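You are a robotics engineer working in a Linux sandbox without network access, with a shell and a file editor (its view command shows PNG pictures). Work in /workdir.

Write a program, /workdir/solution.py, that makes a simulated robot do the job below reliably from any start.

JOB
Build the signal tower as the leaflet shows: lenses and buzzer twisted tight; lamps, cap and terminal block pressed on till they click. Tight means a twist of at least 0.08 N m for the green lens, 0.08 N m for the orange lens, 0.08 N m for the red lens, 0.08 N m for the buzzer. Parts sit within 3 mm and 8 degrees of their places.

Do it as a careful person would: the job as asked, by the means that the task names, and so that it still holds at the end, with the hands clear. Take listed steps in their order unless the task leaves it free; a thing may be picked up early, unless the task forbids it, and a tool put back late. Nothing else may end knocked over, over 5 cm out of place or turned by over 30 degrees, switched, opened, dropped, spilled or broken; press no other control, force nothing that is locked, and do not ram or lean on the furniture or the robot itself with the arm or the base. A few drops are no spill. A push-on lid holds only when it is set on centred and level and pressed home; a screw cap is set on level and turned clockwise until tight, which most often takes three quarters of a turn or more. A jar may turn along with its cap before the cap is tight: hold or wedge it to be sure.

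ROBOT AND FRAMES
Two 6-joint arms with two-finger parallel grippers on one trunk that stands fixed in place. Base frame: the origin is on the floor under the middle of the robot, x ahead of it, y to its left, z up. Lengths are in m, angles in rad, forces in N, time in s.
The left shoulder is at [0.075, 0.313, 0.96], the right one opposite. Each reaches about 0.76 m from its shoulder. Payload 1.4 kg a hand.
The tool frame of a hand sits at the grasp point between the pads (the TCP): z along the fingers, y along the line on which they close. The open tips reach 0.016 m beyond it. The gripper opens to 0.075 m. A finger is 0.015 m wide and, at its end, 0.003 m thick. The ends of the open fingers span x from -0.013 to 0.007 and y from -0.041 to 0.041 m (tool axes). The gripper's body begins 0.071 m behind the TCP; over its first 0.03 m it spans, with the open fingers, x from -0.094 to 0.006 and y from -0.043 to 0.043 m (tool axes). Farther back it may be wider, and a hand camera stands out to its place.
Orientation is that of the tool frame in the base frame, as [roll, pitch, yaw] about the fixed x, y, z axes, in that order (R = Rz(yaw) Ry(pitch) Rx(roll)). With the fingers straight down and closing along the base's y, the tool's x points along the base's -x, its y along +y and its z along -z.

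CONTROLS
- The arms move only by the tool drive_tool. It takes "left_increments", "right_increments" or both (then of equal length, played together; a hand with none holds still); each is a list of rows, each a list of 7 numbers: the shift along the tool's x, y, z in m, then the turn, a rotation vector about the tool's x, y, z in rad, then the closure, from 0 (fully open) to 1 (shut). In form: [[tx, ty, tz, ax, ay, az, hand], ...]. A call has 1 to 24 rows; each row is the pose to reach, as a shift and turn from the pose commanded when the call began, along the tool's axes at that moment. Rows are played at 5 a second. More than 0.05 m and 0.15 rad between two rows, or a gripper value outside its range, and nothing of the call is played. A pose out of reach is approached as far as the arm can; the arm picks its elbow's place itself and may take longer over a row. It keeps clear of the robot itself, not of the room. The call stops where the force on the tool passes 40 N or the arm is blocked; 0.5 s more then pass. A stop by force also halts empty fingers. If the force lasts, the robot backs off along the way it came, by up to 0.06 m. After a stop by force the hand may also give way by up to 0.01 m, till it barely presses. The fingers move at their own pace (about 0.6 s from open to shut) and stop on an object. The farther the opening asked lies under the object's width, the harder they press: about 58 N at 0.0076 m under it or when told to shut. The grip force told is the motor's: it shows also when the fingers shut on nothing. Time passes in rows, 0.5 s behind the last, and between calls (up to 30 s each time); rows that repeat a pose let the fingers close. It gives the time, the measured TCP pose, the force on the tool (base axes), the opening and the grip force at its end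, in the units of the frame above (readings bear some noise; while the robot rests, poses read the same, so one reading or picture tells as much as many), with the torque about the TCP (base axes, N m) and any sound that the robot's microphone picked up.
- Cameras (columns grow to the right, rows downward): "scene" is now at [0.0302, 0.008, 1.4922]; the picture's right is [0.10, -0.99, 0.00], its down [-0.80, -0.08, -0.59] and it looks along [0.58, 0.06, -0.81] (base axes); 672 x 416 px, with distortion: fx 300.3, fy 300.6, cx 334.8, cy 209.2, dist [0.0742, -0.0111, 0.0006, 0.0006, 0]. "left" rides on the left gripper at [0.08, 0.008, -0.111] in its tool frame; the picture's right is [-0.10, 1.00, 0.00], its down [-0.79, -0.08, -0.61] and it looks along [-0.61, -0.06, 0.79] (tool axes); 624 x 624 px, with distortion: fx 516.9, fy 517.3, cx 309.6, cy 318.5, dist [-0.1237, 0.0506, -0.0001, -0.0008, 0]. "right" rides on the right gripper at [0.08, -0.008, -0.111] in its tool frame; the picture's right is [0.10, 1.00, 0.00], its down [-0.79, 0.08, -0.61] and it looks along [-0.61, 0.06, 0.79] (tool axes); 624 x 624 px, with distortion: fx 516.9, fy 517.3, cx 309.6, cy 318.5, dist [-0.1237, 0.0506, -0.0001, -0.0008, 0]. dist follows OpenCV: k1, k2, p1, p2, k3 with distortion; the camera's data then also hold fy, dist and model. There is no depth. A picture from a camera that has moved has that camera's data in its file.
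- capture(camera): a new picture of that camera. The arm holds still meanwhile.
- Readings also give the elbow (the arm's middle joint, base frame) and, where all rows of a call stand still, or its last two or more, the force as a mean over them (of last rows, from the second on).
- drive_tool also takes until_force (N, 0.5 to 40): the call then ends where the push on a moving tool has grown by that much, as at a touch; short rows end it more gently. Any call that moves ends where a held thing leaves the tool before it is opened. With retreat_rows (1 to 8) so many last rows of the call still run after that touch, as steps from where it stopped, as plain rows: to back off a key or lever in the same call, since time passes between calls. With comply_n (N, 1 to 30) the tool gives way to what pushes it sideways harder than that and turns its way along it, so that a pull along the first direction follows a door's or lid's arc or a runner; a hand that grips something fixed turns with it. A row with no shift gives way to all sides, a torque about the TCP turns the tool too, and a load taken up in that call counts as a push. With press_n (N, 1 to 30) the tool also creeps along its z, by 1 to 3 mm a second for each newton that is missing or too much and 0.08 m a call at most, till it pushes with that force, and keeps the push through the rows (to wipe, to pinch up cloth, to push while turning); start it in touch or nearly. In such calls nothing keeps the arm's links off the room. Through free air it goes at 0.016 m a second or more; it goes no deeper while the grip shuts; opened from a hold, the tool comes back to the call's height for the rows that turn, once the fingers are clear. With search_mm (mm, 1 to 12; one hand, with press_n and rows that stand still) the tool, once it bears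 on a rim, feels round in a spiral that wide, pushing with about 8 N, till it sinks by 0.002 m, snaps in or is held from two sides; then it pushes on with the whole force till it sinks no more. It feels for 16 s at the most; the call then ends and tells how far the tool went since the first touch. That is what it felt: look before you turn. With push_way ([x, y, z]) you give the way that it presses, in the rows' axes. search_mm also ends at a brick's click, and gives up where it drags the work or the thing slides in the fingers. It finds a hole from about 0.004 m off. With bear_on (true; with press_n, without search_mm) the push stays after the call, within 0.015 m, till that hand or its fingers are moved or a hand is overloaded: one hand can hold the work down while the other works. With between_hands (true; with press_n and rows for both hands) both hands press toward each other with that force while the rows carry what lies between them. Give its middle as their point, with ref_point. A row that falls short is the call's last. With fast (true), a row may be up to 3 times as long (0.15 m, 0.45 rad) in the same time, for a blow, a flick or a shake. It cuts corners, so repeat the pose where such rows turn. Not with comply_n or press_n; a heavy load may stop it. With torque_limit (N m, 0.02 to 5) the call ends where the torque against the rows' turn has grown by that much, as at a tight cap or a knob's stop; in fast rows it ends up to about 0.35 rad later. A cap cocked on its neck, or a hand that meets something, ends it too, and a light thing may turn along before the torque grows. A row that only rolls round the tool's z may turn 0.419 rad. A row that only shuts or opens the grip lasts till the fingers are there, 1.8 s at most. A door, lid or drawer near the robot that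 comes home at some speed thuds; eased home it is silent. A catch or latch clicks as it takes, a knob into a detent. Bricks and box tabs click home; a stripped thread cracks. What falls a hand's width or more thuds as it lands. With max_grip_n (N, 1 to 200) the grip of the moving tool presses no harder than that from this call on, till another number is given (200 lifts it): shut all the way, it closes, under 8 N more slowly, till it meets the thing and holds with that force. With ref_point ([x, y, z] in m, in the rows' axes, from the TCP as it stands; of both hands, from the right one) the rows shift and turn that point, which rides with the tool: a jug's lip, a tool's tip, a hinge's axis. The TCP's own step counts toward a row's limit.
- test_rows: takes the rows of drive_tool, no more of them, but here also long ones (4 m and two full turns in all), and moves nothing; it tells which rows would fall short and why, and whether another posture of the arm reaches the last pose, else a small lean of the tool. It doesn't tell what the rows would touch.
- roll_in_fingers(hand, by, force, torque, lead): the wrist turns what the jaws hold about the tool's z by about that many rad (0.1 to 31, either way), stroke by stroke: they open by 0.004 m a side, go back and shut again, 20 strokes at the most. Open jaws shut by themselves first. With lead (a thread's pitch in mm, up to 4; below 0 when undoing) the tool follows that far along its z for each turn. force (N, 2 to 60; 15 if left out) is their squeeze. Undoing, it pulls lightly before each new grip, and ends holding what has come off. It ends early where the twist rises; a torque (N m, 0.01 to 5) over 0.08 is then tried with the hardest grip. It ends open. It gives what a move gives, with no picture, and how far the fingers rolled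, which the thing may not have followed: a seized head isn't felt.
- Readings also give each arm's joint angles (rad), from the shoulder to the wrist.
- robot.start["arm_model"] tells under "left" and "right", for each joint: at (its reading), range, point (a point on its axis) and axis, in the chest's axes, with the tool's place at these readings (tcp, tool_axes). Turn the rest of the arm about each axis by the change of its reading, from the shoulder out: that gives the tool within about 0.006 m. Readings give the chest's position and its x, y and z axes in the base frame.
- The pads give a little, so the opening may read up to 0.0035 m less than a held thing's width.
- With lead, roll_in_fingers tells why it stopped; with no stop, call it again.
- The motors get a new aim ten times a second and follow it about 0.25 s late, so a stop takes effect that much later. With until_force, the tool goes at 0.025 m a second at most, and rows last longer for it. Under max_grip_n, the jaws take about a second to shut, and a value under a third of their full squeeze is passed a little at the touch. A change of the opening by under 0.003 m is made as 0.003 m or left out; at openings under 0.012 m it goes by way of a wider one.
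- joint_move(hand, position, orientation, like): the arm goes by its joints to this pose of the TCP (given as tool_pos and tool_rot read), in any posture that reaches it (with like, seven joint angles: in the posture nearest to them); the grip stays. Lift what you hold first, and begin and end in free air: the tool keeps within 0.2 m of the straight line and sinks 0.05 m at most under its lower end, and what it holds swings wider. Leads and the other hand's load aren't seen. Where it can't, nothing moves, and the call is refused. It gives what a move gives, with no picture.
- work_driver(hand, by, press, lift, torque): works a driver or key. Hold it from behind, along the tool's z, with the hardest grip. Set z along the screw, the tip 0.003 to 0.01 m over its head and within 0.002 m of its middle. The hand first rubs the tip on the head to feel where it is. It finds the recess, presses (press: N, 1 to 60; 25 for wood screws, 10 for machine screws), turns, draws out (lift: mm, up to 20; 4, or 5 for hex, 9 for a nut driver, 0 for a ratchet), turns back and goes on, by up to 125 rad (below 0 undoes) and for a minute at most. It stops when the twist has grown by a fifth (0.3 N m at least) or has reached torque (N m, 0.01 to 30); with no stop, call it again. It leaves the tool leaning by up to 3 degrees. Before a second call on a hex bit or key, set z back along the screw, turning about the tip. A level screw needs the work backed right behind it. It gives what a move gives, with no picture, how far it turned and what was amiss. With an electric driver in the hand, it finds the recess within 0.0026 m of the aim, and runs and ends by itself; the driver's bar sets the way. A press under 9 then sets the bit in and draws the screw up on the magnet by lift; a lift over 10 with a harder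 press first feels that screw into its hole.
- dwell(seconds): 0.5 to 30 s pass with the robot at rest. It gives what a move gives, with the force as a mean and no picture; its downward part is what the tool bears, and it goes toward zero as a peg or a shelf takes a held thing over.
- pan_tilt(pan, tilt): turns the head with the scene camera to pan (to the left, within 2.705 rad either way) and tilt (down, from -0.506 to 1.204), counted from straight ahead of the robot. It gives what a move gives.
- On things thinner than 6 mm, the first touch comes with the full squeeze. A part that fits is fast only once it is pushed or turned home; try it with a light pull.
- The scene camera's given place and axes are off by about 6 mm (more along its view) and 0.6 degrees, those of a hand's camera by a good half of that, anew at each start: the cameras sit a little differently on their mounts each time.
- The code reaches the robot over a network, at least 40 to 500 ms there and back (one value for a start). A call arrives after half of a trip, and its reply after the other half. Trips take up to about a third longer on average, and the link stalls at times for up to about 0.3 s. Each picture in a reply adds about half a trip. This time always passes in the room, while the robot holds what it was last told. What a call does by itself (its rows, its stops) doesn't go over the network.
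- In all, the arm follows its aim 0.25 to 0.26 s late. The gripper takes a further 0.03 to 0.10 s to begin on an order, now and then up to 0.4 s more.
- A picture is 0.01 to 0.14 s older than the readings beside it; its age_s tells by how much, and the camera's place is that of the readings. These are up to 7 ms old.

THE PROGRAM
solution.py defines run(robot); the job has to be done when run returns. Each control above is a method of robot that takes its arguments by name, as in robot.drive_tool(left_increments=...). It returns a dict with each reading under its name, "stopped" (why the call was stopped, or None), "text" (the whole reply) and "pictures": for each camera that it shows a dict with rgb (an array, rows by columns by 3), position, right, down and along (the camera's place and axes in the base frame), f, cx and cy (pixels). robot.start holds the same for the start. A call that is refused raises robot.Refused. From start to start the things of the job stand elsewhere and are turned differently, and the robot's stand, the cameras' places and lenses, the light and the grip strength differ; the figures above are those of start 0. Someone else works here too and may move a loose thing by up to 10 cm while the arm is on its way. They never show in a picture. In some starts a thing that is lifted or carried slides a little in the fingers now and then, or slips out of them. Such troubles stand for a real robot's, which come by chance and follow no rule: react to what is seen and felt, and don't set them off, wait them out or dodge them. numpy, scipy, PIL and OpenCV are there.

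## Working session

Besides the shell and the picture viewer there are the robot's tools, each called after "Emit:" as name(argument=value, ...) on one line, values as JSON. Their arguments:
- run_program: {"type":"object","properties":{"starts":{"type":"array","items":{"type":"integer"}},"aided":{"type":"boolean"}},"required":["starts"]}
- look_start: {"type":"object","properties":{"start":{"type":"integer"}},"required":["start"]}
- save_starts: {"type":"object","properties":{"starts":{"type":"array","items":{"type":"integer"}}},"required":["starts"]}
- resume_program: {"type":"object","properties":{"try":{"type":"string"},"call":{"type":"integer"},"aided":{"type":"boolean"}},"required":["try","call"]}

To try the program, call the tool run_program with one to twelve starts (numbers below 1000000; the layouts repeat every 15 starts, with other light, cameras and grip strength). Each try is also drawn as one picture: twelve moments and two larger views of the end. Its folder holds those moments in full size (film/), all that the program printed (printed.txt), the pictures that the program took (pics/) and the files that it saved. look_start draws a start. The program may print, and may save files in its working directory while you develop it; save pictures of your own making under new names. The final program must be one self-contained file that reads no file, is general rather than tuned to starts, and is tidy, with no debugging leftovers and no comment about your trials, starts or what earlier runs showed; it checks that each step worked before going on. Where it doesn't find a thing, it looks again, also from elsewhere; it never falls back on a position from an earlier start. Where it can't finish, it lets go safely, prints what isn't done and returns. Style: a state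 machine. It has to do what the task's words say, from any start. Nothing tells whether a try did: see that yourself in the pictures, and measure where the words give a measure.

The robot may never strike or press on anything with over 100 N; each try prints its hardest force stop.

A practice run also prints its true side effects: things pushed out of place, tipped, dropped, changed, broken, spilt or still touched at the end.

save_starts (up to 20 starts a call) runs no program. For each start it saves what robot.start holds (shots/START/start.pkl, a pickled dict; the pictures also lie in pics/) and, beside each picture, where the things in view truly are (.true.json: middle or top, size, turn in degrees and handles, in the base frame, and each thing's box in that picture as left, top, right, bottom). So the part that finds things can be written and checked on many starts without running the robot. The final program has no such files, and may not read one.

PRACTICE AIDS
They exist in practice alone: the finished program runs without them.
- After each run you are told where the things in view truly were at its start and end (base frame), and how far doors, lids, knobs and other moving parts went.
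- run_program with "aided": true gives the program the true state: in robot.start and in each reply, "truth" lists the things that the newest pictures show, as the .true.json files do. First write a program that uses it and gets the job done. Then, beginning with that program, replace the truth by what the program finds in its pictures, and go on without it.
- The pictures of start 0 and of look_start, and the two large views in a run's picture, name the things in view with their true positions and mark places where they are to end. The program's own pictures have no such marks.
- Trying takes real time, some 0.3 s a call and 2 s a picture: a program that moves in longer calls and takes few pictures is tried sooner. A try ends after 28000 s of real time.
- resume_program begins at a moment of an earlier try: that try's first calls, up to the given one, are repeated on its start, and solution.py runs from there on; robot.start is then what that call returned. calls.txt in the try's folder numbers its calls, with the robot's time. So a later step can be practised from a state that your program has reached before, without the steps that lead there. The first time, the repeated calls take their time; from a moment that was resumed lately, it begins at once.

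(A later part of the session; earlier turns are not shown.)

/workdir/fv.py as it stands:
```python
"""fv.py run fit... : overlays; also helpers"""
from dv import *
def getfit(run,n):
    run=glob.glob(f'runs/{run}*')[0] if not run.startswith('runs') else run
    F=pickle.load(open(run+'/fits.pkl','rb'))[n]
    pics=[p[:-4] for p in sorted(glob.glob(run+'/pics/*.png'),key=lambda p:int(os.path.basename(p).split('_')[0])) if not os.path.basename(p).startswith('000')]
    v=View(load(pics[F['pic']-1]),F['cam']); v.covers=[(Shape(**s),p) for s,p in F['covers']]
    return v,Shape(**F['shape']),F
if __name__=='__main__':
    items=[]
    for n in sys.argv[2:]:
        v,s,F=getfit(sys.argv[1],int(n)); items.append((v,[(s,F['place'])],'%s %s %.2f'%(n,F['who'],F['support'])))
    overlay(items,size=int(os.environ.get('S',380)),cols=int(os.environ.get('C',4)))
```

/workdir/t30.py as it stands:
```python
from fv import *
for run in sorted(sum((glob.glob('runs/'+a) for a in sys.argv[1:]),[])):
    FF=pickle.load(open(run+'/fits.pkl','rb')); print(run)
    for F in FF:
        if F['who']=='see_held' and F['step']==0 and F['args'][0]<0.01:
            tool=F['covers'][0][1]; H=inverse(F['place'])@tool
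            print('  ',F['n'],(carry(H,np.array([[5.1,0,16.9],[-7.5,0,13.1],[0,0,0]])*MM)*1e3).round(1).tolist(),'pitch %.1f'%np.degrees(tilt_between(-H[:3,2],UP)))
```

Emit:
run_program(starts=[30,31,32,33,34,35,36,37,38,39,40,41])

```text
start 30: the program ran to its end; ended at 371 s after 134 calls; force stops 0; side effects: tower terminal is still touched; picture: runs/019_start30/film.png
truly, at the start (base frame, m): tower foot middle [0.528, 0.088, 0.765], turned 159.0 degrees; joint ring middle [0.44, -0.107, 0.769], turned -76.0 degrees; joint ring middle [0.483, -0.278, 0.769], turned -76.0 degrees; joint ring middle [0.517, -0.088, 0.769], turned -76.0 degrees; joint ring middle [0.561, -0.258, 0.769], turned -76.0 degrees; green lamp middle [0.474, 0.488, 0.774], turned -84.0 degrees; green lens middle [0.657, 0.33, 0.781], turned -84.0 degrees; orange lamp middle [0.492, 0.313, 0.774], turned -84.0 degrees; orange lens middle [0.563, 0.409, 0.781], turned -84.0 degrees; red lamp middle [0.483, 0.4, 0.774], turned -84.0 degrees; red lens middle [0.638, 0.505, 0.781], turned -84.0 degrees; buzzer middle [0.6, -0.067, 0.776], turned -76.0 degrees; tower cap middle [0.643, -0.238, 0.767], turned -76.0 degrees; terminal block middle [0.461, -0.192, 0.765], turned -76.0 degrees; tower parts board middle [0.563, 0.409, 0.75], turned -84.0 degrees; tower fittings board middle [0.539, -0.173, 0.753], turned -76.0 degrees
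truly, at the end (base frame, m): tower foot middle [0.528, 0.088, 0.765], turned 159.0 degrees; joint ring middle [0.44, -0.107, 0.769], turned -76.0 degrees; joint ring middle [0.483, -0.278, 0.769], turned -76.0 degrees; joint ring middle [0.517, -0.088, 0.769], turned -76.0 degrees; joint ring middle [0.561, -0.258, 0.769], turned -76.0 degrees; green lamp middle [0.474, 0.488, 0.774], turned -84.0 degrees; green lens middle [0.657, 0.33, 0.781], turned -84.0 degrees; orange lamp middle [0.492, 0.313, 0.774], turned -84.0 degrees; orange lens middle [0.563, 0.409, 0.781], turned -84.0 degrees; red lamp middle [0.483, 0.4, 0.774], turned -84.0 degrees; red lens middle [0.638, 0.505, 0.781], turned -84.0 degrees; buzzer middle [0.6, -0.067, 0.776], turned -76.0 degrees; tower cap middle [0.643, -0.238, 0.767], turned -76.0 degrees; terminal block middle [0.463, -0.197, 0.79], turned -78.0 degrees; tower fittings board middle [0.539, -0.173, 0.753], turned -76.0 degrees
terminal block: it isn't home
terminal block: it isn't home
terminal block: it isn't home
terminal block: a pose is out of reach
terminal block: a pose is out of reach
terminal block: a pose is out of reach
terminal block: a pose is out of reach
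terminal block: a pose is out of reach
terminal block: a pose is out of reach
terminal block: a pose is out of reach
terminal block: a pose is out of reach
terminal block: a pose is out of reach
terminal block: a pose is out of reach
terminal block: a pose is out of reach
Not done: terminal block, joint ring, green lamp, green lens, joint ring, orange lamp, orange lens, joint ring, red lamp, red lens, joint ring, buzzer, cap

start 31: the program ran to its end; ended at 1279 s after 597 calls; force stops 0; side effects: none; picture: runs/019_start31/film.png
truly, at the start (base frame, m): tower foot middle [0.527, 0.091, 0.765], turned -75.0 degrees; joint ring middle [0.362, -0.21, 0.769], turned -63.0 degrees; joint ring middle [0.441, -0.367, 0.769], turned -63.0 degrees; joint ring middle [0.433, -0.174, 0.769], turned -63.0 degrees; joint ring middle [0.512, -0.331, 0.769], turned -63.0 degrees; green lamp middle [0.384, 0.463, 0.774], turned -91.0 degrees; orange lamp middle [0.381, 0.287, 0.774], turned -91.0 degrees; orange lens middle [0.462, 0.374, 0.781], turned -91.0 degrees; red lamp middle [0.382, 0.375, 0.774], turned -91.0 degrees; red lens middle [0.549, 0.46, 0.781], turned -91.0 degrees; buzzer middle [0.509, -0.136, 0.776], turned -63.0 degrees; tower cap middle [0.588, -0.293, 0.767], turned -63.0 degrees; terminal block middle [0.401, -0.288, 0.765], turned -63.0 degrees; tower fittings board middle [0.473, -0.252, 0.753], turned -63.0 degrees; tower parts board middle [0.462, 0.374, 0.75], turned -91.0 degrees
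truly, at the end (base frame, m): tower foot middle [0.526, 0.091, 0.765], turned -76.0 degrees; joint ring middle [0.527, 0.091, 0.82], turned -13.0 degrees; joint ring middle [0.527, 0.091, 0.894], turned 7.0 degrees; joint ring middle [0.526, 0.09, 0.782], turned -52.0 degrees; joint ring middle [0.526, 0.091, 0.857], turned 6.0 degrees; green lens middle [0.526, 0.091, 0.807], turned 65.0 degrees; orange lens middle [0.526, 0.091, 0.844], turned 53.0 degrees; red lens middle [0.526, 0.091, 0.881], turned 48.0 degrees; buzzer middle [0.526, 0.091, 0.913], turned 136.0 degrees; tower cap middle [0.526, 0.091, 0.93], turned -25.0 degrees; terminal block middle [0.506, 0.032, 0.768], turned -76.0 degrees; tower fittings board middle [0.473, -0.252, 0.753], turned -63.0 degrees; tower parts board middle [0.462, 0.374, 0.75], turned -91.0 degrees
green lens: it isn't home
The tower is built.

start 32: the program ran to its end; ended at 1226 s after 558 calls; force stops 0; side effects: none; picture: runs/019_start32/film.png
truly, at the start (base frame, m): tower foot middle [0.506, 0.043, 0.765], turned -104.0 degrees; joint ring middle [0.382, -0.191, 0.769], turned -74.0 degrees; joint ring middle [0.429, -0.36, 0.769], turned -74.0 degrees; joint ring middle [0.46, -0.169, 0.769], turned -74.0 degrees; joint ring middle [0.506, -0.339, 0.769], turned -74.0 degrees; green lamp middle [0.382, 0.385, 0.774], turned -91.0 degrees; green lens middle [0.545, 0.206, 0.781], turned -91.0 degrees; orange lamp middle [0.38, 0.209, 0.774], turned -91.0 degrees; orange lens middle [0.461, 0.295, 0.781], turned -91.0 degrees; red lamp middle [0.381, 0.297, 0.774], turned -91.0 degrees; red lens middle [0.547, 0.382, 0.781], turned -91.0 degrees; buzzer middle [0.541, -0.146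, 0.776], turned -74.0 degrees; tower cap middle [0.588, -0.316, 0.767], turned -74.0 degrees; terminal block middle [0.406, -0.275, 0.765], turned -74.0 degrees; tower parts board middle [0.461, 0.295, 0.75], turned -91.0 degrees; tower fittings board middle [0.483, -0.254, 0.753], turned -74.0 degrees
truly, at the end (base frame, m): tower foot middle [0.506, 0.043, 0.765], turned -105.0 degrees; joint ring middle [0.506, 0.043, 0.82], turned -53.0 degrees; joint ring middle [0.506, 0.043, 0.894], turned -53.0 degrees; joint ring middle [0.505, 0.043, 0.782], turned -53.0 degrees; joint ring middle [0.506, 0.043, 0.857], turned -52.0 degrees; green lens middle [0.506, 0.043, 0.807], turned 69.0 degrees; orange lens middle [0.506, 0.043, 0.844], turned 59.0 degrees; red lamp middle [0.506, 0.043, 0.879], turned -122.0 degrees; red lens middle [0.506, 0.043, 0.881], turned 49.0 degrees; buzzer middle [0.506, 0.043, 0.913], turned 125.0 degrees; tower cap middle [0.506, 0.043, 0.93], turned -37.0 degrees; terminal block middle [0.459, 0.002, 0.768], turned -105.0 degrees; tower fittings board middle [0.483, -0.254, 0.753], turned -74.0 degrees; tower parts board middle [0.461, 0.295, 0.75], turned -91.0 degrees
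The tower is built.

start 33: the program ran to its end; ended at 1388 s after 560 calls; force stops 0; side effects: none; picture: runs/019_start33/film.png
truly, at the start (base frame, m): tower foot middle [0.555, 0.013, 0.765], turned -5.0 degrees; joint ring middle [0.363, -0.243, 0.769], turned -66.0 degrees; joint ring middle [0.433, -0.404, 0.769], turned -66.0 degrees; joint ring middle [0.436, -0.211, 0.769], turned -66.0 degrees; joint ring middle [0.506, -0.373, 0.769], turned -66.0 degrees; green lamp middle [0.463, 0.366, 0.774], turned -85.0 degrees; green lens middle [0.641, 0.204, 0.781], turned -85.0 degrees; orange lamp middle [0.477, 0.19, 0.774], turned -85.0 degrees; orange lens middle [0.549, 0.285, 0.781], turned -85.0 degrees; red lamp middle [0.47, 0.278, 0.774], turned -85.0 degrees; red lens middle [0.627, 0.379, 0.781], turned -85.0 degrees; buzzer middle [0.514, -0.177, 0.776], turned -66.0 degrees; tower cap middle [0.584, -0.338, 0.767], turned -66.0 degrees; terminal block middle [0.398, -0.324, 0.765], turned -66.0 degrees; tower fittings board middle [0.471, -0.292, 0.753], turned -66.0 degrees; tower parts board middle [0.549, 0.285, 0.75], turned -85.0 degrees
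truly, at the end (base frame, m): tower foot middle [0.555, 0.014, 0.765], turned -5.0 degrees; joint ring middle [0.555, 0.013, 0.82], turned -58.0 degrees; joint ring middle [0.555, 0.014, 0.894], turned -1.0 degrees; joint ring middle [0.555, 0.013, 0.782], turned -58.0 degrees; joint ring middle [0.555, 0.013, 0.857], turned -1.0 degrees; green lens middle [0.555, 0.014, 0.807], turned 73.0 degrees; orange lens middle [0.555, 0.014, 0.844], turned 66.0 degrees; red lamp middle [0.555, 0.014, 0.879], turned -113.0 degrees; red lens middle [0.555, 0.014, 0.881], turned 56.0 degrees; buzzer middle [0.555, 0.014, 0.913], turned 130.0 degrees; tower cap middle [0.555, 0.014, 0.93], turned -31.0 degrees; terminal block middle [0.603, -0.025, 0.768], turned -5.0 degrees; tower fittings board middle [0.471, -0.292, 0.753], turned -66.0 degrees; tower parts board middle [0.549, 0.285, 0.75], turned -85.0 degrees
The tower is built.

start 34: the program ran to its end; ended at 1191 s after 541 calls; force stops 0; side effects: none; picture: runs/019_start34/film.png
truly, at the start (base frame, m): tower foot middle [0.422, 0.141, 0.765], turned 67.0 degrees; joint ring middle [0.407, -0.098, 0.769], turned -107.0 degrees; joint ring middle [0.356, -0.266, 0.769], turned -107.0 degrees; joint ring middle [0.483, -0.121, 0.769], turned -107.0 degrees; joint ring middle [0.433, -0.289, 0.769], turned -107.0 degrees; green lamp middle [0.397, 0.518, 0.774], turned -97.0 degrees; green lens middle [0.54, 0.324, 0.781], turned -97.0 degrees; orange lamp middle [0.376, 0.344, 0.774], turned -97.0 degrees; orange lens middle [0.466, 0.421, 0.781], turned -97.0 degrees; red lamp middle [0.386, 0.431, 0.774], turned -97.0 degrees; red lens middle [0.561, 0.498, 0.781], turned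 -97.0 degrees; buzzer middle [0.565, -0.145, 0.776], turned -107.0 degrees; tower cap middle [0.514, -0.314, 0.767], turned -107.0 degrees; terminal block middle [0.382, -0.182, 0.765], turned -107.0 degrees; tower fittings board middle [0.458, -0.205, 0.753], turned -107.0 degrees; tower parts board middle [0.466, 0.421, 0.75], turned -97.0 degrees
truly, at the end (base frame, m): tower foot middle [0.421, 0.142, 0.765], turned 66.0 degrees; joint ring middle [0.421, 0.142, 0.782], turned -95.0 degrees; joint ring middle [0.421, 0.141, 0.857], turned -46.0 degrees; joint ring middle [0.421, 0.141, 0.82], turned -95.0 degrees; joint ring middle [0.421, 0.142, 0.894], turned -39.0 degrees; green lens middle [0.421, 0.142, 0.807], turned 55.0 degrees; orange lens middle [0.421, 0.142, 0.844], turned 41.0 degrees; red lamp middle [0.421, 0.142, 0.879], turned -147.0 degrees; red lens middle [0.421, 0.142, 0.881], turned 36.0 degrees; buzzer middle [0.421, 0.142, 0.913], turned 106.0 degrees; tower cap middle [0.421, 0.142, 0.93], turned -54.0 degrees; terminal block middle [0.474, 0.175, 0.768], turned -114.0 degrees; tower fittings board middle [0.458, -0.205, 0.753], turned -107.0 degrees; tower parts board middle [0.466, 0.421, 0.75], turned -97.0 degrees
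The tower is built.

start 35: the program ran to its end; ended at 1289 s after 525 calls; force stops 0; side effects: none; picture: runs/019_start35/film.png
truly, at the start (base frame, m): tower foot middle [0.502, 0.197, 0.765], turned 89.0 degrees; joint ring middle [0.355, 0.052, 0.769], turned -99.0 degrees; joint ring middle [0.327, -0.122, 0.769], turned -99.0 degrees; joint ring middle [0.434, 0.039, 0.769], turned -99.0 degrees; joint ring middle [0.406, -0.134, 0.769], turned -99.0 degrees; green lamp middle [0.418, 0.546, 0.774], turned -89.0 degrees; green lens middle [0.585, 0.371, 0.781], turned -89.0 degrees; orange lamp middle [0.42, 0.37, 0.774], turned -89.0 degrees; orange lens middle [0.499, 0.458, 0.781], turned -89.0 degrees; red lamp middle [0.419, 0.458, 0.774], turned -89.0 degrees; red lens middle [0.583, 0.547, 0.781], turned -89.0 degrees; buzzer middle [0.518, 0.026, 0.776], turned -99.0 degrees; tower cap middle [0.49, -0.148, 0.767], turned -99.0 degrees; terminal block middle [0.341, -0.035, 0.765], turned -99.0 degrees; tower parts board middle [0.499, 0.458, 0.75], turned -89.0 degrees; tower fittings board middle [0.42, -0.048, 0.753], turned -99.0 degrees
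truly, at the end (base frame, m): tower foot middle [0.502, 0.197, 0.765], turned 88.0 degrees; joint ring middle [0.501, 0.197, 0.894], turned -47.0 degrees; joint ring middle [0.501, 0.197, 0.857], turned -47.0 degrees; green lens middle [0.502, 0.197, 0.807], turned 68.0 degrees; orange lens middle [0.502, 0.197, 0.844], turned 57.0 degrees; red lens middle [0.502, 0.197, 0.881], turned 51.0 degrees; buzzer middle [0.502, 0.197, 0.913], turned 98.0 degrees; tower cap middle [0.502, 0.197, 0.93], turned -66.0 degrees; terminal block middle [0.537, 0.247, 0.768], turned -92.0 degrees; tower parts board middle [0.499, 0.458, 0.75], turned -89.0 degrees; tower fittings board middle [0.42, -0.048, 0.753], turned -99.0 degrees
The tower is built.

start 36: the program ran to its end; ended at 1194 s after 563 calls; force stops 0; side effects: none; picture: runs/019_start36/film.png
truly, at the start (base frame, m): tower foot middle [0.521, 0.022, 0.765], turned 3.0 degrees; joint ring middle [0.415, -0.26, 0.769], turned -76.0 degrees; joint ring middle [0.459, -0.431, 0.769], turned -76.0 degrees; joint ring middle [0.493, -0.24, 0.769], turned -76.0 degrees; joint ring middle [0.537, -0.411, 0.769], turned -76.0 degrees; green lamp middle [0.453, 0.415, 0.774], turned -102.0 degrees; green lens middle [0.576, 0.207, 0.781], turned -102.0 degrees; orange lamp middle [0.415, 0.243, 0.774], turned -102.0 degrees; orange lens middle [0.512, 0.311, 0.781], turned -102.0 degrees; red lamp middle [0.434, 0.329, 0.774], turned -102.0 degrees; red lens middle [0.614, 0.379, 0.781], turned -102.0 degrees; buzzer middle [0.575, -0.219, 0.776], turned -76.0 degrees; tower cap middle [0.619, -0.39, 0.767], turned -76.0 degrees; terminal block middle [0.437, -0.345, 0.765], turned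 -76.0 degrees; tower parts board middle [0.512, 0.311, 0.75], turned -102.0 degrees; tower fittings board middle [0.515, -0.325, 0.753], turned -76.0 degrees
truly, at the end (base frame, m): tower foot middle [0.521, 0.023, 0.765], turned 3.0 degrees; joint ring middle [0.52, 0.022, 0.82], turned -56.0 degrees; joint ring middle [0.521, 0.022, 0.894], turned 2.0 degrees; joint ring middle [0.52, 0.023, 0.782], turned -56.0 degrees; joint ring middle [0.521, 0.023, 0.857], turned 2.0 degrees; green lens middle [0.521, 0.023, 0.807], turned 56.0 degrees; orange lens middle [0.521, 0.023, 0.844], turned 47.0 degrees; red lamp middle [0.52, 0.023, 0.879], turned -139.0 degrees; red lens middle [0.521, 0.023, 0.881], turned 38.0 degrees; buzzer middle [0.521, 0.023, 0.913], turned 130.0 degrees; tower cap middle [0.521, 0.023, 0.93], turned -31.0 degrees; terminal block middle [0.574, -0.009, 0.768], turned 4.0 degrees; tower fittings board middle [0.515, -0.325, 0.753], turned -76.0 degrees; tower parts board middle [0.512, 0.311, 0.75], turned -102.0 degrees
The tower is built.

start 37: the program ran to its end; ended at 1227 s after 610 calls; force stops 0; side effects: none; picture: runs/019_start37/film.png
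truly, at the start (base frame, m): tower foot middle [0.522, 0.024, 0.765], turned -128.0 degrees; joint ring middle [0.451, -0.171, 0.769], turned -94.0 degrees; joint ring middle [0.439, -0.347, 0.769], turned -94.0 degrees; joint ring middle [0.531, -0.177, 0.769], turned -94.0 degrees; joint ring middle [0.518, -0.352, 0.769], turned -94.0 degrees; green lamp middle [0.426, 0.4, 0.774], turned -71.0 degrees; green lens middle [0.639, 0.287, 0.781], turned -71.0 degrees; orange lamp middle [0.483, 0.233, 0.774], turned -71.0 degrees; orange lens middle [0.53, 0.343, 0.781], turned -71.0 degrees; red lamp middle [0.455, 0.317, 0.774], turned -71.0 degrees; red lens middle [0.582, 0.453, 0.781], turned -71.0 degrees; buzzer middle [0.616, -0.183, 0.776], turned -94.0 degrees; tower cap middle [0.604, -0.358, 0.767], turned -94.0 degrees; terminal block middle [0.445, -0.259, 0.765], turned -94.0 degrees; tower parts board middle [0.53, 0.343, 0.75], turned -71.0 degrees; tower fittings board middle [0.525, -0.265, 0.753], turned -94.0 degrees
truly, at the end (base frame, m): tower foot middle [0.521, 0.024, 0.765], turned -129.0 degrees; joint ring middle [0.521, 0.024, 0.82], turned -54.0 degrees; joint ring middle [0.521, 0.024, 0.894], turned -53.0 degrees; joint ring middle [0.521, 0.024, 0.782], turned -55.0 degrees; joint ring middle [0.521, 0.024, 0.857], turned -53.0 degrees; green lens middle [0.521, 0.024, 0.807], turned 78.0 degrees; orange lens middle [0.521, 0.024, 0.844], turned 73.0 degrees; red lamp middle [0.52, 0.025, 0.88], turned -105.0 degrees; red lens middle [0.521, 0.024, 0.881], turned 61.0 degrees; buzzer middle [0.521, 0.024, 0.913], turned 110.0 degrees; tower cap middle [0.521, 0.024, 0.93], turned -52.0 degrees; terminal block middle [0.462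, 0.005, 0.768], turned -128.0 degrees; tower fittings board middle [0.525, -0.265, 0.753], turned -94.0 degrees; tower parts board middle [0.53, 0.343, 0.75], turned -71.0 degrees
terminal block: it isn't home
green lamp: it isn't home
The tower is built.

start 38: the program ran to its end; ended at 1263 s after 590 calls; force stops 0; side effects: none; picture: runs/019_start38/film.png
truly, at the start (base frame, m): tower foot middle [0.471, 0.026, 0.765], turned -178.0 degrees; joint ring middle [0.313, -0.171, 0.769], turned -87.0 degrees; joint ring middle [0.323, -0.347, 0.769], turned -87.0 degrees; joint ring middle [0.393, -0.166, 0.769], turned -87.0 degrees; joint ring middle [0.403, -0.342, 0.769], turned -87.0 degrees; green lamp middle [0.326, 0.44, 0.774], turned -72.0 degrees; green lens middle [0.537, 0.324, 0.781], turned -72.0 degrees; orange lamp middle [0.38, 0.273, 0.774], turned -72.0 degrees; orange lens middle [0.429, 0.381, 0.781], turned -72.0 degrees; red lamp middle [0.353, 0.356, 0.774], turned -72.0 degrees; red lens middle [0.482, 0.491, 0.781], turned -72.0 degrees; buzzer middle [0.477, -0.161, 0.776], turned -87.0 degrees; tower cap middle [0.488, -0.337, 0.767], turned -87.0 degrees; terminal block middle [0.318, -0.259, 0.765], turned -87.0 degrees; tower fittings board middle [0.398, -0.254, 0.753], turned -87.0 degrees; tower parts board middle [0.429, 0.381, 0.75], turned -72.0 degrees
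truly, at the end (base frame, m): tower foot middle [0.47, 0.027, 0.765], turned 180.0 degrees; joint ring middle [0.47, 0.026, 0.82], turned -53.0 degrees; joint ring middle [0.47, 0.027, 0.894], turned -52.0 degrees; joint ring middle [0.47, 0.026, 0.782], turned -54.0 degrees; joint ring middle [0.47, 0.026, 0.857], turned -52.0 degrees; green lens middle [0.47, 0.027, 0.807], turned 69.0 degrees; orange lens middle [0.47, 0.027, 0.844], turned 61.0 degrees; red lamp middle [0.47, 0.027, 0.879], turned -117.0 degrees; red lens middle [0.47, 0.027, 0.881], turned 49.0 degrees; buzzer middle [0.47, 0.027, 0.913], turned 113.0 degrees; tower cap middle [0.47, 0.027, 0.93], turned -42.0 degrees; terminal block middle [0.418, 0.061, 0.768], turned 0.0 degrees; tower fittings board middle [0.398, -0.254, 0.753], turned -87.0 degrees; tower parts board middle [0.429, 0.381, 0.75], turned -72.0 degrees
green lamp: it isn't home
The tower is built.

start 39: the program ran to its end; ended at 1334 s after 596 calls; force stops 0; side effects: none; picture: runs/019_start39/film.png
truly, at the start (base frame, m): tower foot middle [0.517, -0.036, 0.765], turned -157.0 degrees; joint ring middle [0.366, -0.216, 0.769], turned -104.0 degrees; joint ring middle [0.323, -0.387, 0.769], turned -104.0 degrees; joint ring middle [0.444, -0.236, 0.769], turned -104.0 degrees; joint ring middle [0.4, -0.406, 0.769], turned -104.0 degrees; green lamp middle [0.378, 0.309, 0.774], turned -82.0 degrees; green lens middle [0.566, 0.158, 0.781], turned -82.0 degrees; orange lamp middle [0.402, 0.135, 0.774], turned -82.0 degrees; orange lens middle [0.469, 0.233, 0.781], turned -82.0 degrees; red lamp middle [0.39, 0.222, 0.774], turned -82.0 degrees; red lens middle [0.541, 0.332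, 0.781], turned -82.0 degrees; buzzer middle [0.526, -0.257, 0.776], turned -104.0 degrees; tower cap middle [0.483, -0.427, 0.767], turned -104.0 degrees; terminal block middle [0.345, -0.301, 0.765], turned -104.0 degrees; tower fittings board middle [0.422, -0.321, 0.753], turned -104.0 degrees; tower parts board middle [0.469, 0.233, 0.75], turned -82.0 degrees
truly, at the end (base frame, m): tower foot middle [0.477, 0.003, 0.765], turned -157.0 degrees; joint ring middle [0.477, 0.003, 0.82], turned -110.0 degrees; joint ring middle [0.477, 0.003, 0.894], turned -48.0 degrees; joint ring middle [0.477, 0.003, 0.782], turned -55.0 degrees; joint ring middle [0.477, 0.003, 0.857], turned -55.0 degrees; green lens middle [0.477, 0.003, 0.807], turned 79.0 degrees; orange lens middle [0.477, 0.003, 0.844], turned 73.0 degrees; red lamp middle [0.477, 0.003, 0.879], turned -102.0 degrees; red lens middle [0.477, 0.003, 0.881], turned 60.0 degrees; buzzer middle [0.477, 0.003, 0.913], turned 106.0 degrees; tower cap middle [0.477, 0.003, 0.93], turned -52.0 degrees; terminal block middle [0.416, 0.014, 0.768], turned 23.0 degrees; tower fittings board middle [0.422, -0.321, 0.753], turned -104.0 degrees; tower parts board middle [0.469, 0.233, 0.75], turned -82.0 degrees
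The tower is built.

start 40: the program ran to its end; ended at 1152 s after 557 calls; force stops 0; side effects: none; picture: runs/019_start40/film.png
truly, at the start (base frame, m): tower foot middle [0.438, 0.162, 0.765], turned -89.0 degrees; joint ring middle [0.32, 0.011, 0.769], turned -89.0 degrees; joint ring middle [0.323, -0.165, 0.769], turned -89.0 degrees; joint ring middle [0.4, 0.012, 0.769], turned -89.0 degrees; joint ring middle [0.403, -0.164, 0.769], turned -89.0 degrees; green lens middle [0.522, 0.427, 0.781], turned -77.0 degrees; orange lamp middle [0.361, 0.39, 0.774], turned -77.0 degrees; orange lens middle [0.419, 0.494, 0.781], turned -77.0 degrees; red lamp middle [0.341, 0.476, 0.774], turned -77.0 degrees; red lens middle [0.482, 0.599, 0.781], turned -77.0 degrees; buzzer middle [0.485, 0.013, 0.776], turned -89.0 degrees; tower cap middle [0.487, -0.163, 0.767], turned -89.0 degrees; terminal block middle [0.321, -0.077, 0.765], turned -89.0 degrees; tower fittings board middle [0.401, -0.076, 0.753], turned -89.0 degrees; tower parts board middle [0.419, 0.494, 0.75], turned -77.0 degrees
truly, at the end (base frame, m): tower foot middle [0.438, 0.162, 0.765], turned -89.0 degrees; joint ring middle [0.438, 0.161, 0.82], turned -54.0 degrees; joint ring middle [0.438, 0.162, 0.894], turned -53.0 degrees; joint ring middle [0.438, 0.162, 0.782], turned -55.0 degrees; joint ring middle [0.438, 0.162, 0.857], turned -54.0 degrees; green lens middle [0.438, 0.162, 0.807], turned 66.0 degrees; orange lens middle [0.438, 0.162, 0.844], turned 54.0 degrees; red lens middle [0.438, 0.162, 0.881], turned 48.0 degrees; buzzer middle [0.438, 0.162, 0.913], turned 105.0 degrees; tower cap middle [0.438, 0.162, 0.93], turned -60.0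 degrees; terminal block middle [0.405, 0.109, 0.768], turned -88.0 degrees; tower parts board middle [0.419, 0.494, 0.75], turned -77.0 degrees; tower fittings board middle [0.401, -0.076, 0.753], turned -89.0 degrees
The tower is built.

start 41: the program ran to its end; ended at 270 s after 104 calls; force stops 0; side effects: tower terminal is still touched; picture: runs/019_start41/film.png
truly, at the start (base frame, m): tower foot middle [0.57, 0.077, 0.765], turned -40.0 degrees; joint ring middle [0.375, -0.14, 0.769], turned -85.0 degrees; joint ring middle [0.392, -0.315, 0.769], turned -85.0 degrees; joint ring middle [0.455, -0.132, 0.769], turned -85.0 degrees; joint ring middle [0.471, -0.308, 0.769], turned -85.0 degrees; green lamp middle [0.457, 0.472, 0.774], turned -86.0 degrees; green lens middle [0.634, 0.309, 0.781], turned -86.0 degrees; orange lamp middle [0.47, 0.297, 0.774], turned -86.0 degrees; orange lens middle [0.543, 0.391, 0.781], turned -86.0 degrees; red lamp middle [0.463, 0.385, 0.774], turned -86.0 degrees; red lens middle [0.621, 0.485, 0.781], turned -86.0 degrees; buzzer middle [0.539, -0.125, 0.776], turned -85.0 degrees; tower cap middle [0.556, -0.3, 0.767], turned -85.0 degrees; terminal block middle [0.383, -0.227, 0.765], turned -85.0 degrees; tower fittings board middle [0.463, -0.22, 0.753], turned -85.0 degrees; tower parts board middle [0.543, 0.391, 0.75], turned -86.0 degrees
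truly, at the end (base frame, m): tower foot middle [0.57, 0.077, 0.765], turned -40.0 degrees; joint ring middle [0.375, -0.14, 0.769], turned -85.0 degrees; joint ring middle [0.391, -0.315, 0.769], turned -85.0 degrees; joint ring middle [0.455, -0.132, 0.769], turned -85.0 degrees; joint ring middle [0.471, -0.308, 0.769], turned -85.0 degrees; green lamp middle [0.457, 0.472, 0.774], turned -86.0 degrees; green lens middle [0.634, 0.309, 0.781], turned -86.0 degrees; orange lamp middle [0.47, 0.297, 0.774], turned -86.0 degrees; orange lens middle [0.543, 0.391, 0.781], turned -86.0 degrees; red lamp middle [0.463, 0.385, 0.774], turned -86.0 degrees; red lens middle [0.621, 0.485, 0.781], turned -86.0 degrees; buzzer middle [0.539, -0.125, 0.776], turned -85.0 degrees; tower cap middle [0.556, -0.3, 0.767], turned -85.0 degrees; terminal block middle [0.382, -0.231, 0.79], turned -84.0 degrees; tower fittings board middle [0.463, -0.22, 0.753], turned -85.0 degrees
terminal block: it isn't home
terminal block: a pose is out of reach
terminal block: the foot isn't to be seen
terminal block: the tower isn't where it was
terminal block: row 6 steps farther than a row can; nothing moved
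terminal block: a pose is out of reach
terminal block: a pose is out of reach
terminal block: a pose is out of reach
terminal block: a pose is out of reach
terminal block: a pose is out of reach
terminal block: a pose is out of reach
terminal block: a pose is out of reach
Not done: terminal block, joint ring, green lamp, green lens, joint ring, orange lamp, orange lens, joint ring, red lamp, red lens, joint ring, buzzer, cap
```

```bash
cd /workdir; grep -v "stops so far: [0-9]*'\]" runs/019_start30/dev.txt | sed -n '/## choose 0/,$p' | grep -v "^    press\|## seat\|## press" | cut -c1-130 | head -105; python3 t30.py 019_start30 | cut -c1-100
```

```text
## choose 0 terminal block call 30 foot [534.4 91.9]
  plan right 0.7 0.263 0.791 part [470.0 -190.0 778.0] 0
## approach 0 terminal block call 30 foot [534.4 91.9]
  fit 10 see_part [-5.8 -0.8 -2.9|0.3 0.9 103.1] sup 0.99 sc 0.84 n 133 3.6s
  fit 11 see_part [2.5 1.6 1.2|-0.0 0.7 1.7] sup 0.99 sc 0.74 n 147 0.5s
  plan left 0.8 -1.34 -0.369 part [468.4 -189.5 778.1] 1.82
## take 0 terminal block call 38 foot [534.4 91.9]
  fit 12 see_part [-0.9 -0.5 -0.7|-0.5 0.2 0.3] sup 0.92 sc 0.58 n 157 0.3s
  settle 2 [-0.2 0.4 0.0|-0.2 -0.1 -0.2] trim [-1.5 -0.6 -3.5]
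    take [-31.9 -331.3 15.5|0.2 0.5 -54.2] F [1.5, -2.3, -1.0] Tz 0.02 w 0.0133 28.1
## bring 0 terminal block call 45 foot [534.4 91.9]
  fit 13 see_held [-0.8 0.1 1.2|-0.2 0.8 -1.4] sup 0.85 sc 0.63 n 139 0.4s
  fit 14 see_held [-0.9 0.3 1.2|-0.6 1.0 -1.2] sup 0.91 sc 0.61 n 152 0.4s
  fit 15 see_tower [0.2 -1.0 0.8|-0.2 0.2 0.0] sup 0.91 sc 0.71 n 317 1.1s
  settle 1 [-0.0 0.9 1.4|-0.1 0.1 -0.2] trim [0.0 0.0 0.0]
## line_up 0 terminal block call 49 foot [534.7 91.0]
  settle 2 [-0.5 0.1 -0.4|-0.0 0.1 -0.3] trim [0.4 -0.2 -1.6]
  fit 16 see_held [-0.5 0.2 0.1|-0.0 0.1 0.0] sup 0.81 sc 0.54 n 154 0.4s
  fit 17 see_held [0.4 -0.3 -2.1|2.7 6.3 -0.1] sup 0.81 sc 0.54 n 147 0.4s
  fit 18 see_tower [-0.0 0.2 -0.7|-0.1 0.5 -0.0] sup 0.88 sc 0.73 n 169 0.5s
  settle 3 [0.2 -0.3 -0.7|-0.1 0.1 -0.2] trim [1.5 -0.4 -0.2]
  fit 19 see_held [0.0 -0.0 -0.0|0.1 -0.1 0.0] sup 0.84 sc 0.53 n 154 0.4s
  fit 20 see_held [0.1 -0.1 -0.0|0.2 -0.1 0.0] sup 0.86 sc 0.53 n 149 0.4s
  fit 21 see_tower [0.5 -0.0 0.4|-0.3 0.3 -0.0] sup 0.92 sc 0.74 n 174 0.5s
    line_up [-0.2 -0.2 10.0|0.0 -0.0 -0.3] F [-0.1, 1.0, -2.8] Tz -0.03 w 0.0133 28
    seat [1.7 -0.2 7.9|-0.0 0.0 -0.0] F [0.3, 0.5, 3.9] Tz 0.02 w 0.0133 28.4
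    push 19 False [0.4 0.1 5.0|-0.1 -0.1 -0.0] F [-5.1, 2.5, 3.6] Tz -0.02 w 0.0133 29.1
## back_off 0 terminal block call 61 foot [535.0 90.9]
  fit 22 see_held [-0.2 0.2 0.6|-0.5 -0.8 -0.2] sup 0.76 sc 0.44 n 151 0.4s
  fit 23 see_held [-0.7 0.4 2.0|-2.7 -7.3 0.0] sup 0.81 sc 0.49 n 138 0.4s
  fit 24 see_tower [-0.2 -0.0 0.1|-0.3 0.2 -0.0] sup 0.89 sc 0.71 n 176 0.5s
    back_off [-2.8 1.2 14.9|-2.7 -6.8 -0.1] F [-0.5, -0.6, -0.5] Tz -0.01 w 0.0133 29
## bring 0 terminal block call 64 foot [534.7 90.9]
  fit 25 see_held [0.6 -0.3 -0.2|0.2 -0.2 -0.1] sup 0.88 sc 0.55 n 127 0.4s
  fit 26 see_held [0.8 -0.4 -0.2|0.3 -0.3 -0.1] sup 0.88 sc 0.56 n 125 0.4s
  fit 27 see_tower [-0.7 1.1 0.1|-0.1 -0.1 -0.0] sup 0.96 sc 0.73 n 316 1.1s
  settle 1 [0.4 0.4 2.5|0.1 -0.2 -0.3] trim [0.0 0.0 0.0]
## line_up 0 terminal block call 67 foot [534.7 91.0]
  settle 5 [-1.0 -0.4 -0.8|0.1 0.1 -0.2] trim [1.5 -0.9 0.6]
  fit 28 see_held [-0.1 -0.1 0.0|0.3 -0.3 -0.0] sup 0.74 sc 0.41 n 124 0.4s
  fit 29 see_held [0.0 -0.3 -0.0|0.7 -0.5 -0.1] sup 0.79 sc 0.41 n 132 0.5s
  fit 30 see_tower [0.0 -0.0 -0.3|-0.5 0.2 0.0] sup 0.96 sc 0.73 n 159 0.4s
  settle 5 [-0.7 0.6 -0.6|0.1 0.2 0.0] trim [0.1 1.0 -1.6]
  fit 31 see_held [0.1 -0.0 -0.0|0.0 -0.1 0.1] sup 0.81 sc 0.41 n 134 0.4s
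  fit 32 see_held [0.1 -0.1 -0.1|0.2 -0.2 0.0] sup 0.79 sc 0.41 n 132 0.4s
  fit 33 see_tower [0.3 0.7 -0.4|-0.6 0.0 -0.0] sup 0.93 sc 0.71 n 152 0.5s
    line_up [-0.5 0.1 10.4|0.1 0.1 0.1] F [0.4, -1.0, 0.7] Tz 0 w 0.0133 27.8
    seat [0.1 0.8 7.9|-0.1 -0.2 -0.0] F [-0.4, -0.4, 2.6] Tz 0.01 w 0.0133 27.9
    push 24 False [0.7 0.0 7.5|-0.4 -0.1 -0.2] F [-1.6, 0.0, 2.1] Tz 0.03 w 0.0133 28.5
## back_off 0 terminal block call 84 foot [534.7 91.2]
  fit 34 see_held [-0.8 0.5 0.7|-1.1 -1.3 -0.1] sup 0.85 sc 0.43 n 134 0.4s
  fit 35 see_held [-1.0 0.6 0.8|-1.3 -1.4 -0.1] sup 0.85 sc 0.43 n 135 0.4s
  fit 36 see_tower [0.5 -0.4 -0.1|-0.5 0.2 -0.0] sup 0.90 sc 0.70 n 156 0.5s
    back_off [-3.1 2.5 12.3|-1.0 -0.7 -0.1] F [0.3, -0.6, -0.5] Tz 0 w 0.0133 28.1
## bring 0 terminal block call 87 foot [534.9 90.7]
  fit 37 see_held [0.6 -0.3 -0.3|0.5 -0.3 0.1] sup 0.87 sc 0.52 n 129 0.4s
  fit 38 see_held [0.8 -0.5 -0.3|0.6 -0.4 0.1] sup 0.87 sc 0.52 n 127 0.4s
  fit 39 see_tower [-0.8 1.1 0.2|-0.3 -0.2 0.0] sup 0.97 sc 0.74 n 295 0.9s
  settle 1 [-0.4 0.1 1.3|0.1 0.2 -0.2] trim [0.0 0.0 0.0]
## line_up 0 terminal block call 90 foot [534.7 90.8]
  settle 2 [0.3 0.1 0.6|0.1 0.2 -0.2] trim [-0.2 -0.1 -1.7]
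  fit 40 see_held [-0.2 -0.0 0.1|0.1 -0.2 -0.2] sup 0.82 sc 0.39 n 123 0.4s
  fit 41 see_held [-0.1 -0.2 0.1|0.3 -0.4 -0.2] sup 0.82 sc 0.38 n 128 0.4s
  fit 42 see_tower [0.4 0.3 -0.5|-0.6 0.3 -0.0] sup 0.94 sc 0.75 n 154 0.5s
    line_up [-0.2 -0.1 11.7|0.2 -0.1 -0.3] F [-0.8, 0.3, 1.4] Tz -0.01 w 0.0133 28.5
    seat [1.5 -0.1 8.4|-0.1 -0.3 0.1] F [1.1, -1.1, 3.3] Tz 0.04 w 0.0133 28.6
    push 29 False [-2.0 0.6 2.2|-0.1 0.1 0.0] F [-1.9, 0.3, 1.5] Tz 0 w 0.0133 28.4
## back_off 0 terminal block call 98 foot [535.0 90.9]
  fit 43 see_held [-1.0 0.4 -1.2|1.4 0.7 -0.5] sup 0.63 sc 0.35 n 127 0.4s
  fit 44 see_held [-1.2 0.7 3.7|-6.2 -14.7 0.2] sup 0.81 sc 0.44 n 121 0.4s
  fit 45 see_tower [-0.2 -0.3 -0.1|-0.6 0.1 0.0] sup 0.95 sc 0.75 n 149 0.5s
    back_off [-3.7 2.1 15.4|-6.1 -14.0 0.2] F [0.3, 0.2, -1.2] Tz -0.01 w 0.0133 28.3
## bring 0 terminal block call 101 foot [534.6 90.5]
## put_back 0 terminal block call 101 foot [534.6 90.5]
  XX put_back 0 terminal block Setback('a pose is out of reach')
## recover 0 terminal block call 103 foot [534.6 90.5]
## survey 0 terminal block call 104 foot [534.6 90.5]
  scene pic 26
## bring 0 terminal block call 106 foot [512.1 -16.1]
## put_back 0 terminal block call 106 foot [512.1 -16.1]
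  XX put_back 0 terminal block Setback('a pose is out of reach')
## recover 0 terminal block call 107 foot [512.1 -16.1]
## survey 0 terminal block call 108 foot [512.1 -16.1]
  scene pic 27
## bring 0 terminal block call 110 foot [622.2 -63.1]
## put_back 0 terminal block call 110 foot [622.2 -63.1]
  XX put_back 0 terminal block Setback('a pose is out of reach')
## recover 0 terminal block call 111 foot [622.2 -63.1]
## survey 0 terminal block call 112 foot [622.2 -63.1]
  scene pic 28
## bring 0 terminal block call 114 foot [521.8 -23.5]
## put_back 0 terminal block call 114 foot [521.8 -23.5]
  XX put_back 0 terminal block Setback('a pose is out of reach')
## recover 0 terminal block call 115 foot [521.8 -23.5]
## survey 0 terminal block call 116 foot [521.8 -23.5]
  scene pic 29
## bring 0 terminal block call 118 foot [617.1 -53.7]
## put_back 0 terminal block call 118 foot [617.1 -53.7]
  XX put_back 0 terminal block Setback('a pose is out of reach')
## recover 0 terminal block call 119 foot [617.1 -53.7]
## survey 0 terminal block call 120 foot [617.1 -53.7]
  scene pic 30
## bring 0 terminal block call 122 foot [513.9 -19.9]
## put_back 0 terminal block call 122 foot [513.9 -19.9]
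  XX put_back 0 terminal block Setback('a pose is out of reach')
runs/019_start30
   13 [[1.1, 0.0, -12.5], [-4.8, 0.2, -0.8], [9.8, 0.1, 2.8]] pitch 46.6
   16 [[0.5, 0.1, -12.6], [-5.4, 0.2, -0.8], [9.3, 0.1, 2.7]] pitch 46.6
   19 [[0.6, 0.1, -12.6], [-5.3, 0.2, -0.8], [9.4, 0.1, 2.7]] pitch 46.6
   22 [[0.5, 0.1, -13.2], [-5.6, 0.2, -1.5], [9.0, 0.2, 2.3]] pitch 45.7
   25 [[2.4, 0.1, -14.3], [-5.1, 0.2, -3.5], [9.0, 0.1, 2.1]] pitch 38.7
   28 [[2.4, 0.1, -14.3], [-5.1, 0.1, -3.5], [8.9, -0.0, 2.1]] pitch 38.6
   31 [[2.4, 0.1, -14.3], [-5.1, 0.1, -3.5], [9.0, -0.0, 2.1]] pitch 38.5
   34 [[2.0, 0.2, -15.0], [-5.8, 0.3, -4.4], [8.0, 0.2, 1.6]] pitch 36.9
   37 [[2.7, 0.2, -14.7], [-5.2, 0.2, -4.1], [8.7, 0.1, 1.9]] pitch 36.7
   40 [[2.5, 0.1, -14.8], [-5.3, 0.1, -4.2], [8.5, -0.0, 1.8]] pitch 36.6
   43 [[1.2, 0.4, -13.6], [-6.5, 0.1, -2.9], [7.5, 0.0, 2.9]] pitch 37.7
```

```bash
cd /workdir; for r in runs/019_*; do echo "== $r $(awk '/## take 0/{exit} /  plan/{l=$0} END{print l}' $r/dev.txt | cut -c1-40)"; awk '/## choose 1 /{exit} /^    (line_up|seat|push)/{print}' $r/dev.txt | cut -c1-50 | head -6 | paste - - -; done; grep -v "stops so far: [0-9]*'\]" runs/019_start41/dev.txt | sed -n '/## take 0/,$p' | grep -v "^    press\|## seat\|## press\|settle" | cut -c1-130 | head -50; cat exp3.py | head -60
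```

```text
== runs/019_start30   plan left 0.8 -1.34 -0.369 part [468.4
    line_up [-0.2 -0.2 10.0|0.0 -0.0 -0.3] F [-0.1	    seat [1.7 -0.2 7.9|-0.0 0.0 -0.0] F [0.3, 0.5,	    push 19 False [0.4 0.1 5.0|-0.1 -0.1 -0.0] F [
    line_up [-0.5 0.1 10.4|0.1 0.1 0.1] F [0.4, -1	    seat [0.1 0.8 7.9|-0.1 -0.2 -0.0] F [-0.4, -0.	    push 24 False [0.7 0.0 7.5|-0.4 -0.1 -0.2] F [
== runs/019_start31   plan right 0.55 0.499 0.198 part [409.
    line_up [0.4 -0.2 11.0|0.3 -0.0 -0.3] F [-0.3,	    seat [-0.0 -0.7 1.2|0.1 0.1 -0.2] F [1.0, 1.1,	    push 19 True [0.6 -0.3 0.0|0.2 -0.1 -0.1] F [-
== runs/019_start32   plan right 0.35 0.263 -0.304 part [412
    line_up [0.5 0.3 12.2|0.1 0.0 0.2] F [-1.1, -1	    seat [-0.1 -0.6 1.5|-0.0 0.4 -0.0] F [-1.6, -0	    push 19 True [1.0 0.1 0.8|-0.0 0.3 -0.1] F [6.
== runs/019_start33   plan right 0.75 -1.17 -0.115 part [399
    line_up [0.6 -0.0 11.1|-0.4 -0.1 0.2] F [-2.2,	    seat [-1.0 0.9 0.9|0.2 0.1 0.0] F [2.6, 1.0, 1	    push 19 True [0.2 0.1 0.2|0.1 -0.3 -0.3] F [-6
== runs/019_start34   plan right 0.75 1.27 1.27 part [375.7 
    line_up [-0.4 -0.2 10.5|-0.1 0.9 0.2] F [-0.4,	    seat [-1.6 -1.7 3.0|-1.0 0.8 -0.2] F [-1.3, -0	    push 19 True [-1.7 -0.7 1.1|-0.5 0.6 -0.0] F [
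== runs/019_start35   plan left 0.35 -0.163 0.0104 part [349
    line_up [0.6 0.5 12.7|0.1 0.4 -0.3] F [0.1, 0.	    seat [-0.7 0.3 0.7|0.1 0.6 -0.2] F [0.3, -0.4,	    push 19 True [0.3 0.0 -1.0|-0.0 0.2 -0.1] F [-
== runs/019_start36   plan right 0.65 -1.33 0.133 part [432.
    line_up [0.4 -0.6 11.2|0.5 -0.2 -0.3] F [-1.8,	    seat [-0.0 -1.3 5.2|-0.3 0.1 -0.2] F [-3.1, -1	    push 19 True [-0.4 -0.3 0.3|-0.0 0.3 -0.1] F [
== runs/019_start37   plan right 0.35 -0.0626 -0.67 part [44
    line_up [0.1 -0.4 11.3|0.2 -0.1 -0.2] F [0.7, 	    seat [-0.2 -0.3 2.2|-0.1 0.5 -0.3] F [0.5, -0.	    push 19 False [0.3 -0.2 3.0|-0.2 0.3 0.1] F [-
    line_up [0.4 0.6 9.9|0.1 -0.2 -0.1] F [-1.1, -	    seat [-1.0 0.3 0.5|0.1 0.1 0.1] F [0.8, 0.7, 3	    push 24 True [-1.0 0.8 -0.0|0.3 0.0 0.1] F [-1
== runs/019_start38   plan right 0.35 0.0893 1.58 part [319.
    line_up [0.7 0.1 9.7|-1.0 -0.2 -0.2] F [0.6, 0	    seat [-0.7 -0.3 1.1|-0.5 -0.0 0.1] F [-2.1, -1	    push 19 True [-0.7 0.9 -0.1|-0.2 0.1 0.0] F [-
== runs/019_start39   plan right 0.35 -0.232 1.96 part [352.
    line_up [0.2 -0.1 11.0|0.1 -0.2 0.1] F [-0.6, 	    seat [0.2 -0.7 0.9|-0.3 -0.0 -0.1] F [-0.3, -0	    push 19 True [0.3 0.2 -0.1|-0.3 -0.1 -0.2] F [
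== runs/019_start40   plan left 0.35 0.0129 0.145 part [324.
    line_up [-0.4 -0.4 10.8|-0.1 -0.1 -0.1] F [-0.	    seat [-0.5 0.5 4.0|-0.4 0.0 -0.1] F [0.1, 0.5,	    push 19 True [0.4 0.1 0.4|-0.3 0.3 0.1] F [4.3
== runs/019_start41   plan left 0.75 -1.5 -0.611 part [392.9
    line_up [-0.5 -0.3 11.2|0.1 0.2 -0.7] F [-2.7,	    seat [1.9 -0.3 6.9|0.0 0.0 0.1] F [-0.1, 0.6, 	    push 19 False [-1.9 0.1 1.3|-0.1 0.6 0.0] F [-
## take 0 terminal block call 39 foot [580.8 73.7]
  fit 12 see_part [-0.7 -1.4 -0.8|-0.1 0.7 0.1] sup 0.91 sc 0.58 n 166 0.3s
    take [-212.2 -245.0 16.0|0.3 0.5 -48.6] F [0.3, 0.0, -1.7] Tz 0.02 w 0.0133 26.7
## bring 0 terminal block call 49 foot [580.8 73.7]
  fit 13 see_held [0.1 -0.1 0.5|0.5 0.4 -1.7] sup 0.78 sc 0.52 n 139 0.4s
  fit 14 see_held [0.1 -0.2 0.5|0.6 0.4 -1.7] sup 0.76 sc 0.52 n 139 0.5s
  fit 15 see_tower [-3.9 0.5 -1.7|1.2 0.9 0.0] sup 1.00 sc 0.89 n 118 1.8s
## line_up 0 terminal block call 52 foot [579.4 73.8]
  fit 16 see_held [-0.1 0.1 0.1|-0.3 0.2 -0.2] sup 0.82 sc 0.53 n 137 0.4s
  fit 17 see_held [-0.1 0.2 0.1|-0.5 0.3 -0.3] sup 0.80 sc 0.52 n 129 0.4s
  fit 18 see_tower [-0.7 1.2 -1.6|0.1 0.6 0.0] sup 0.86 sc 0.68 n 486 0.8s
  fit 19 see_held [-0.8 0.7 0.4|0.0 0.7 -0.9] sup 0.78 sc 0.50 n 146 0.4s
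  fit 20 see_held [-0.1 0.6 0.1|-1.2 0.9 -0.7] sup 0.82 sc 0.50 n 136 0.3s
  fit 21 see_tower [0.2 0.2 -0.7|0.0 0.2 -0.0] sup 0.86 sc 0.67 n 506 0.5s
  fit 22 see_held [-0.4 0.2 0.1|0.1 0.1 -0.4] sup 0.80 sc 0.50 n 146 0.4s
  fit 23 see_held [0.6 -0.1 -0.3|-1.2 0.2 0.1] sup 0.80 sc 0.50 n 142 0.5s
  fit 24 see_tower [-0.1 0.4 -0.4|0.0 0.3 0.0] sup 0.87 sc 0.69 n 478 0.8s
    line_up [-0.5 -0.3 11.2|0.1 0.2 -0.7] F [-2.7, 0.6, 1.3] Tz -0.03 w 0.0133 26.6
    seat [1.9 -0.3 6.9|0.0 0.0 0.1] F [-0.1, 0.6, 2.5] Tz 0.01 w 0.0133 26.2
    push 19 False [-1.9 0.1 1.3|-0.1 0.6 0.0] F [-2.2, 0.9, 0.9] Tz 0.02 w 0.0133 26.1
## back_off 0 terminal block call 68 foot [579.5 74.3]
  fit 25 see_held [1.0 -0.7 0.0|-0.6 -0.7 -0.3] sup 0.55 sc 0.40 n 142 0.4s
  fit 26 see_held [-0.3 0.3 2.4|-9.5 -12.3 0.2] sup 0.84 sc 0.55 n 117 0.4s
  fit 27 see_tower [-0.3 -1.0 0.1|-0.1 0.1 -0.0] sup 0.87 sc 0.68 n 499 0.7s
    back_off [-2.9 2.8 11.5|-9.5 -11.4 0.3] F [-0.2, 0.1, -0.5] Tz 0 w 0.0133 26.1
## bring 0 terminal block call 71 foot [579.3 73.5]
## put_back 0 terminal block call 71 foot [579.3 73.5]
  XX put_back 0 terminal block Setback('a pose is out of reach')
## recover 0 terminal block call 73 foot [579.3 73.5]
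## survey 0 terminal block call 74 foot [579.3 73.5]
  scene pic 20
  XX survey 0 terminal block Setback("the foot isn't to be seen")
## recover 0 terminal block call 76 foot [579.3 73.5]
## survey 0 terminal block call 77 foot [579.3 73.5]
  scene pic 21
## bring 0 terminal block call 79 foot [495.4 63.7]
  fit 28 see_held [0.3 -0.6 -2.5|2.7 1.3 0.2] sup 0.83 sc 0.60 n 119 0.4s
  fit 29 see_held [0.4 -0.8 -2.6|2.9 1.3 0.3] sup 0.84 sc 0.60 n 120 0.4s
  fit 30 see_tower [3.2 -1.5 -3.5|-0.1 0.1 -0.0] sup 0.15 sc 0.14 n 180 1.6s
  XX bring 0 terminal block Setback("the tower isn't where it was")
## recover 0 terminal block call 81 foot [495.4 63.7]
## survey 0 terminal block call 82 foot [495.4 63.7]
  scene pic 23
## bring 0 terminal block call 84 foot [453.7 -67.6]
  XX bring 0 terminal block Refused('row 6 steps farther than a row can; nothing moved')
## recover 0 terminal block call 85 foot [453.7 -67.6]
## survey 0 terminal block call 86 foot [453.7 -67.6]
  scene pic 24
## bring 0 terminal block call 88 foot [553.8 -128.0]
## put_back 0 terminal block call 88 foot [553.8 -128.0]
def run(robot):
    global B
    b=B=Builder(Wrap(robot)); b.start(); arm=b.arms[1]
    T=np.array([0.527,0.091,0.791]); bearing=arm.chain.bearing(T)
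    arm.travel(backed(grasp_pose(T,0,bearing,0.6),0.055,0.044)); arm.find_fingers()
    guess=np.zeros(3); out=[]
    for pitch in [*np.arange(0.7,0.42,-0.03),0.5,0.56,0.62,0.7]:
        goal=backed(grasp_pose(T,0,bearing+0.45,pitch),0.025,0.02)
        try: arm.move(goal)
        except Setback as e: note('%.2f'%pitch,repr(e)); continue
        r=b.robot.last; v=arm.look(); f=_locate(v,POST,upright(T+guess),0.03,0.15); guess=f.place[:3,3]-T
        q=np.array(r['right_joint angles'])[arm.chain.joints]
        note('%.2f'%pitch,str(np.degrees(q).round(1)),str(np.degrees(arm.motors-q).round(1)),guess,str(np.degrees(f.place[:2,2]).round(1)),f.support,r['right_wrist_force'],r['right_elbow'])
    note(str(np.degrees(arm.chain.low).round()),str(np.degrees(arm.chain.high).round()))
```

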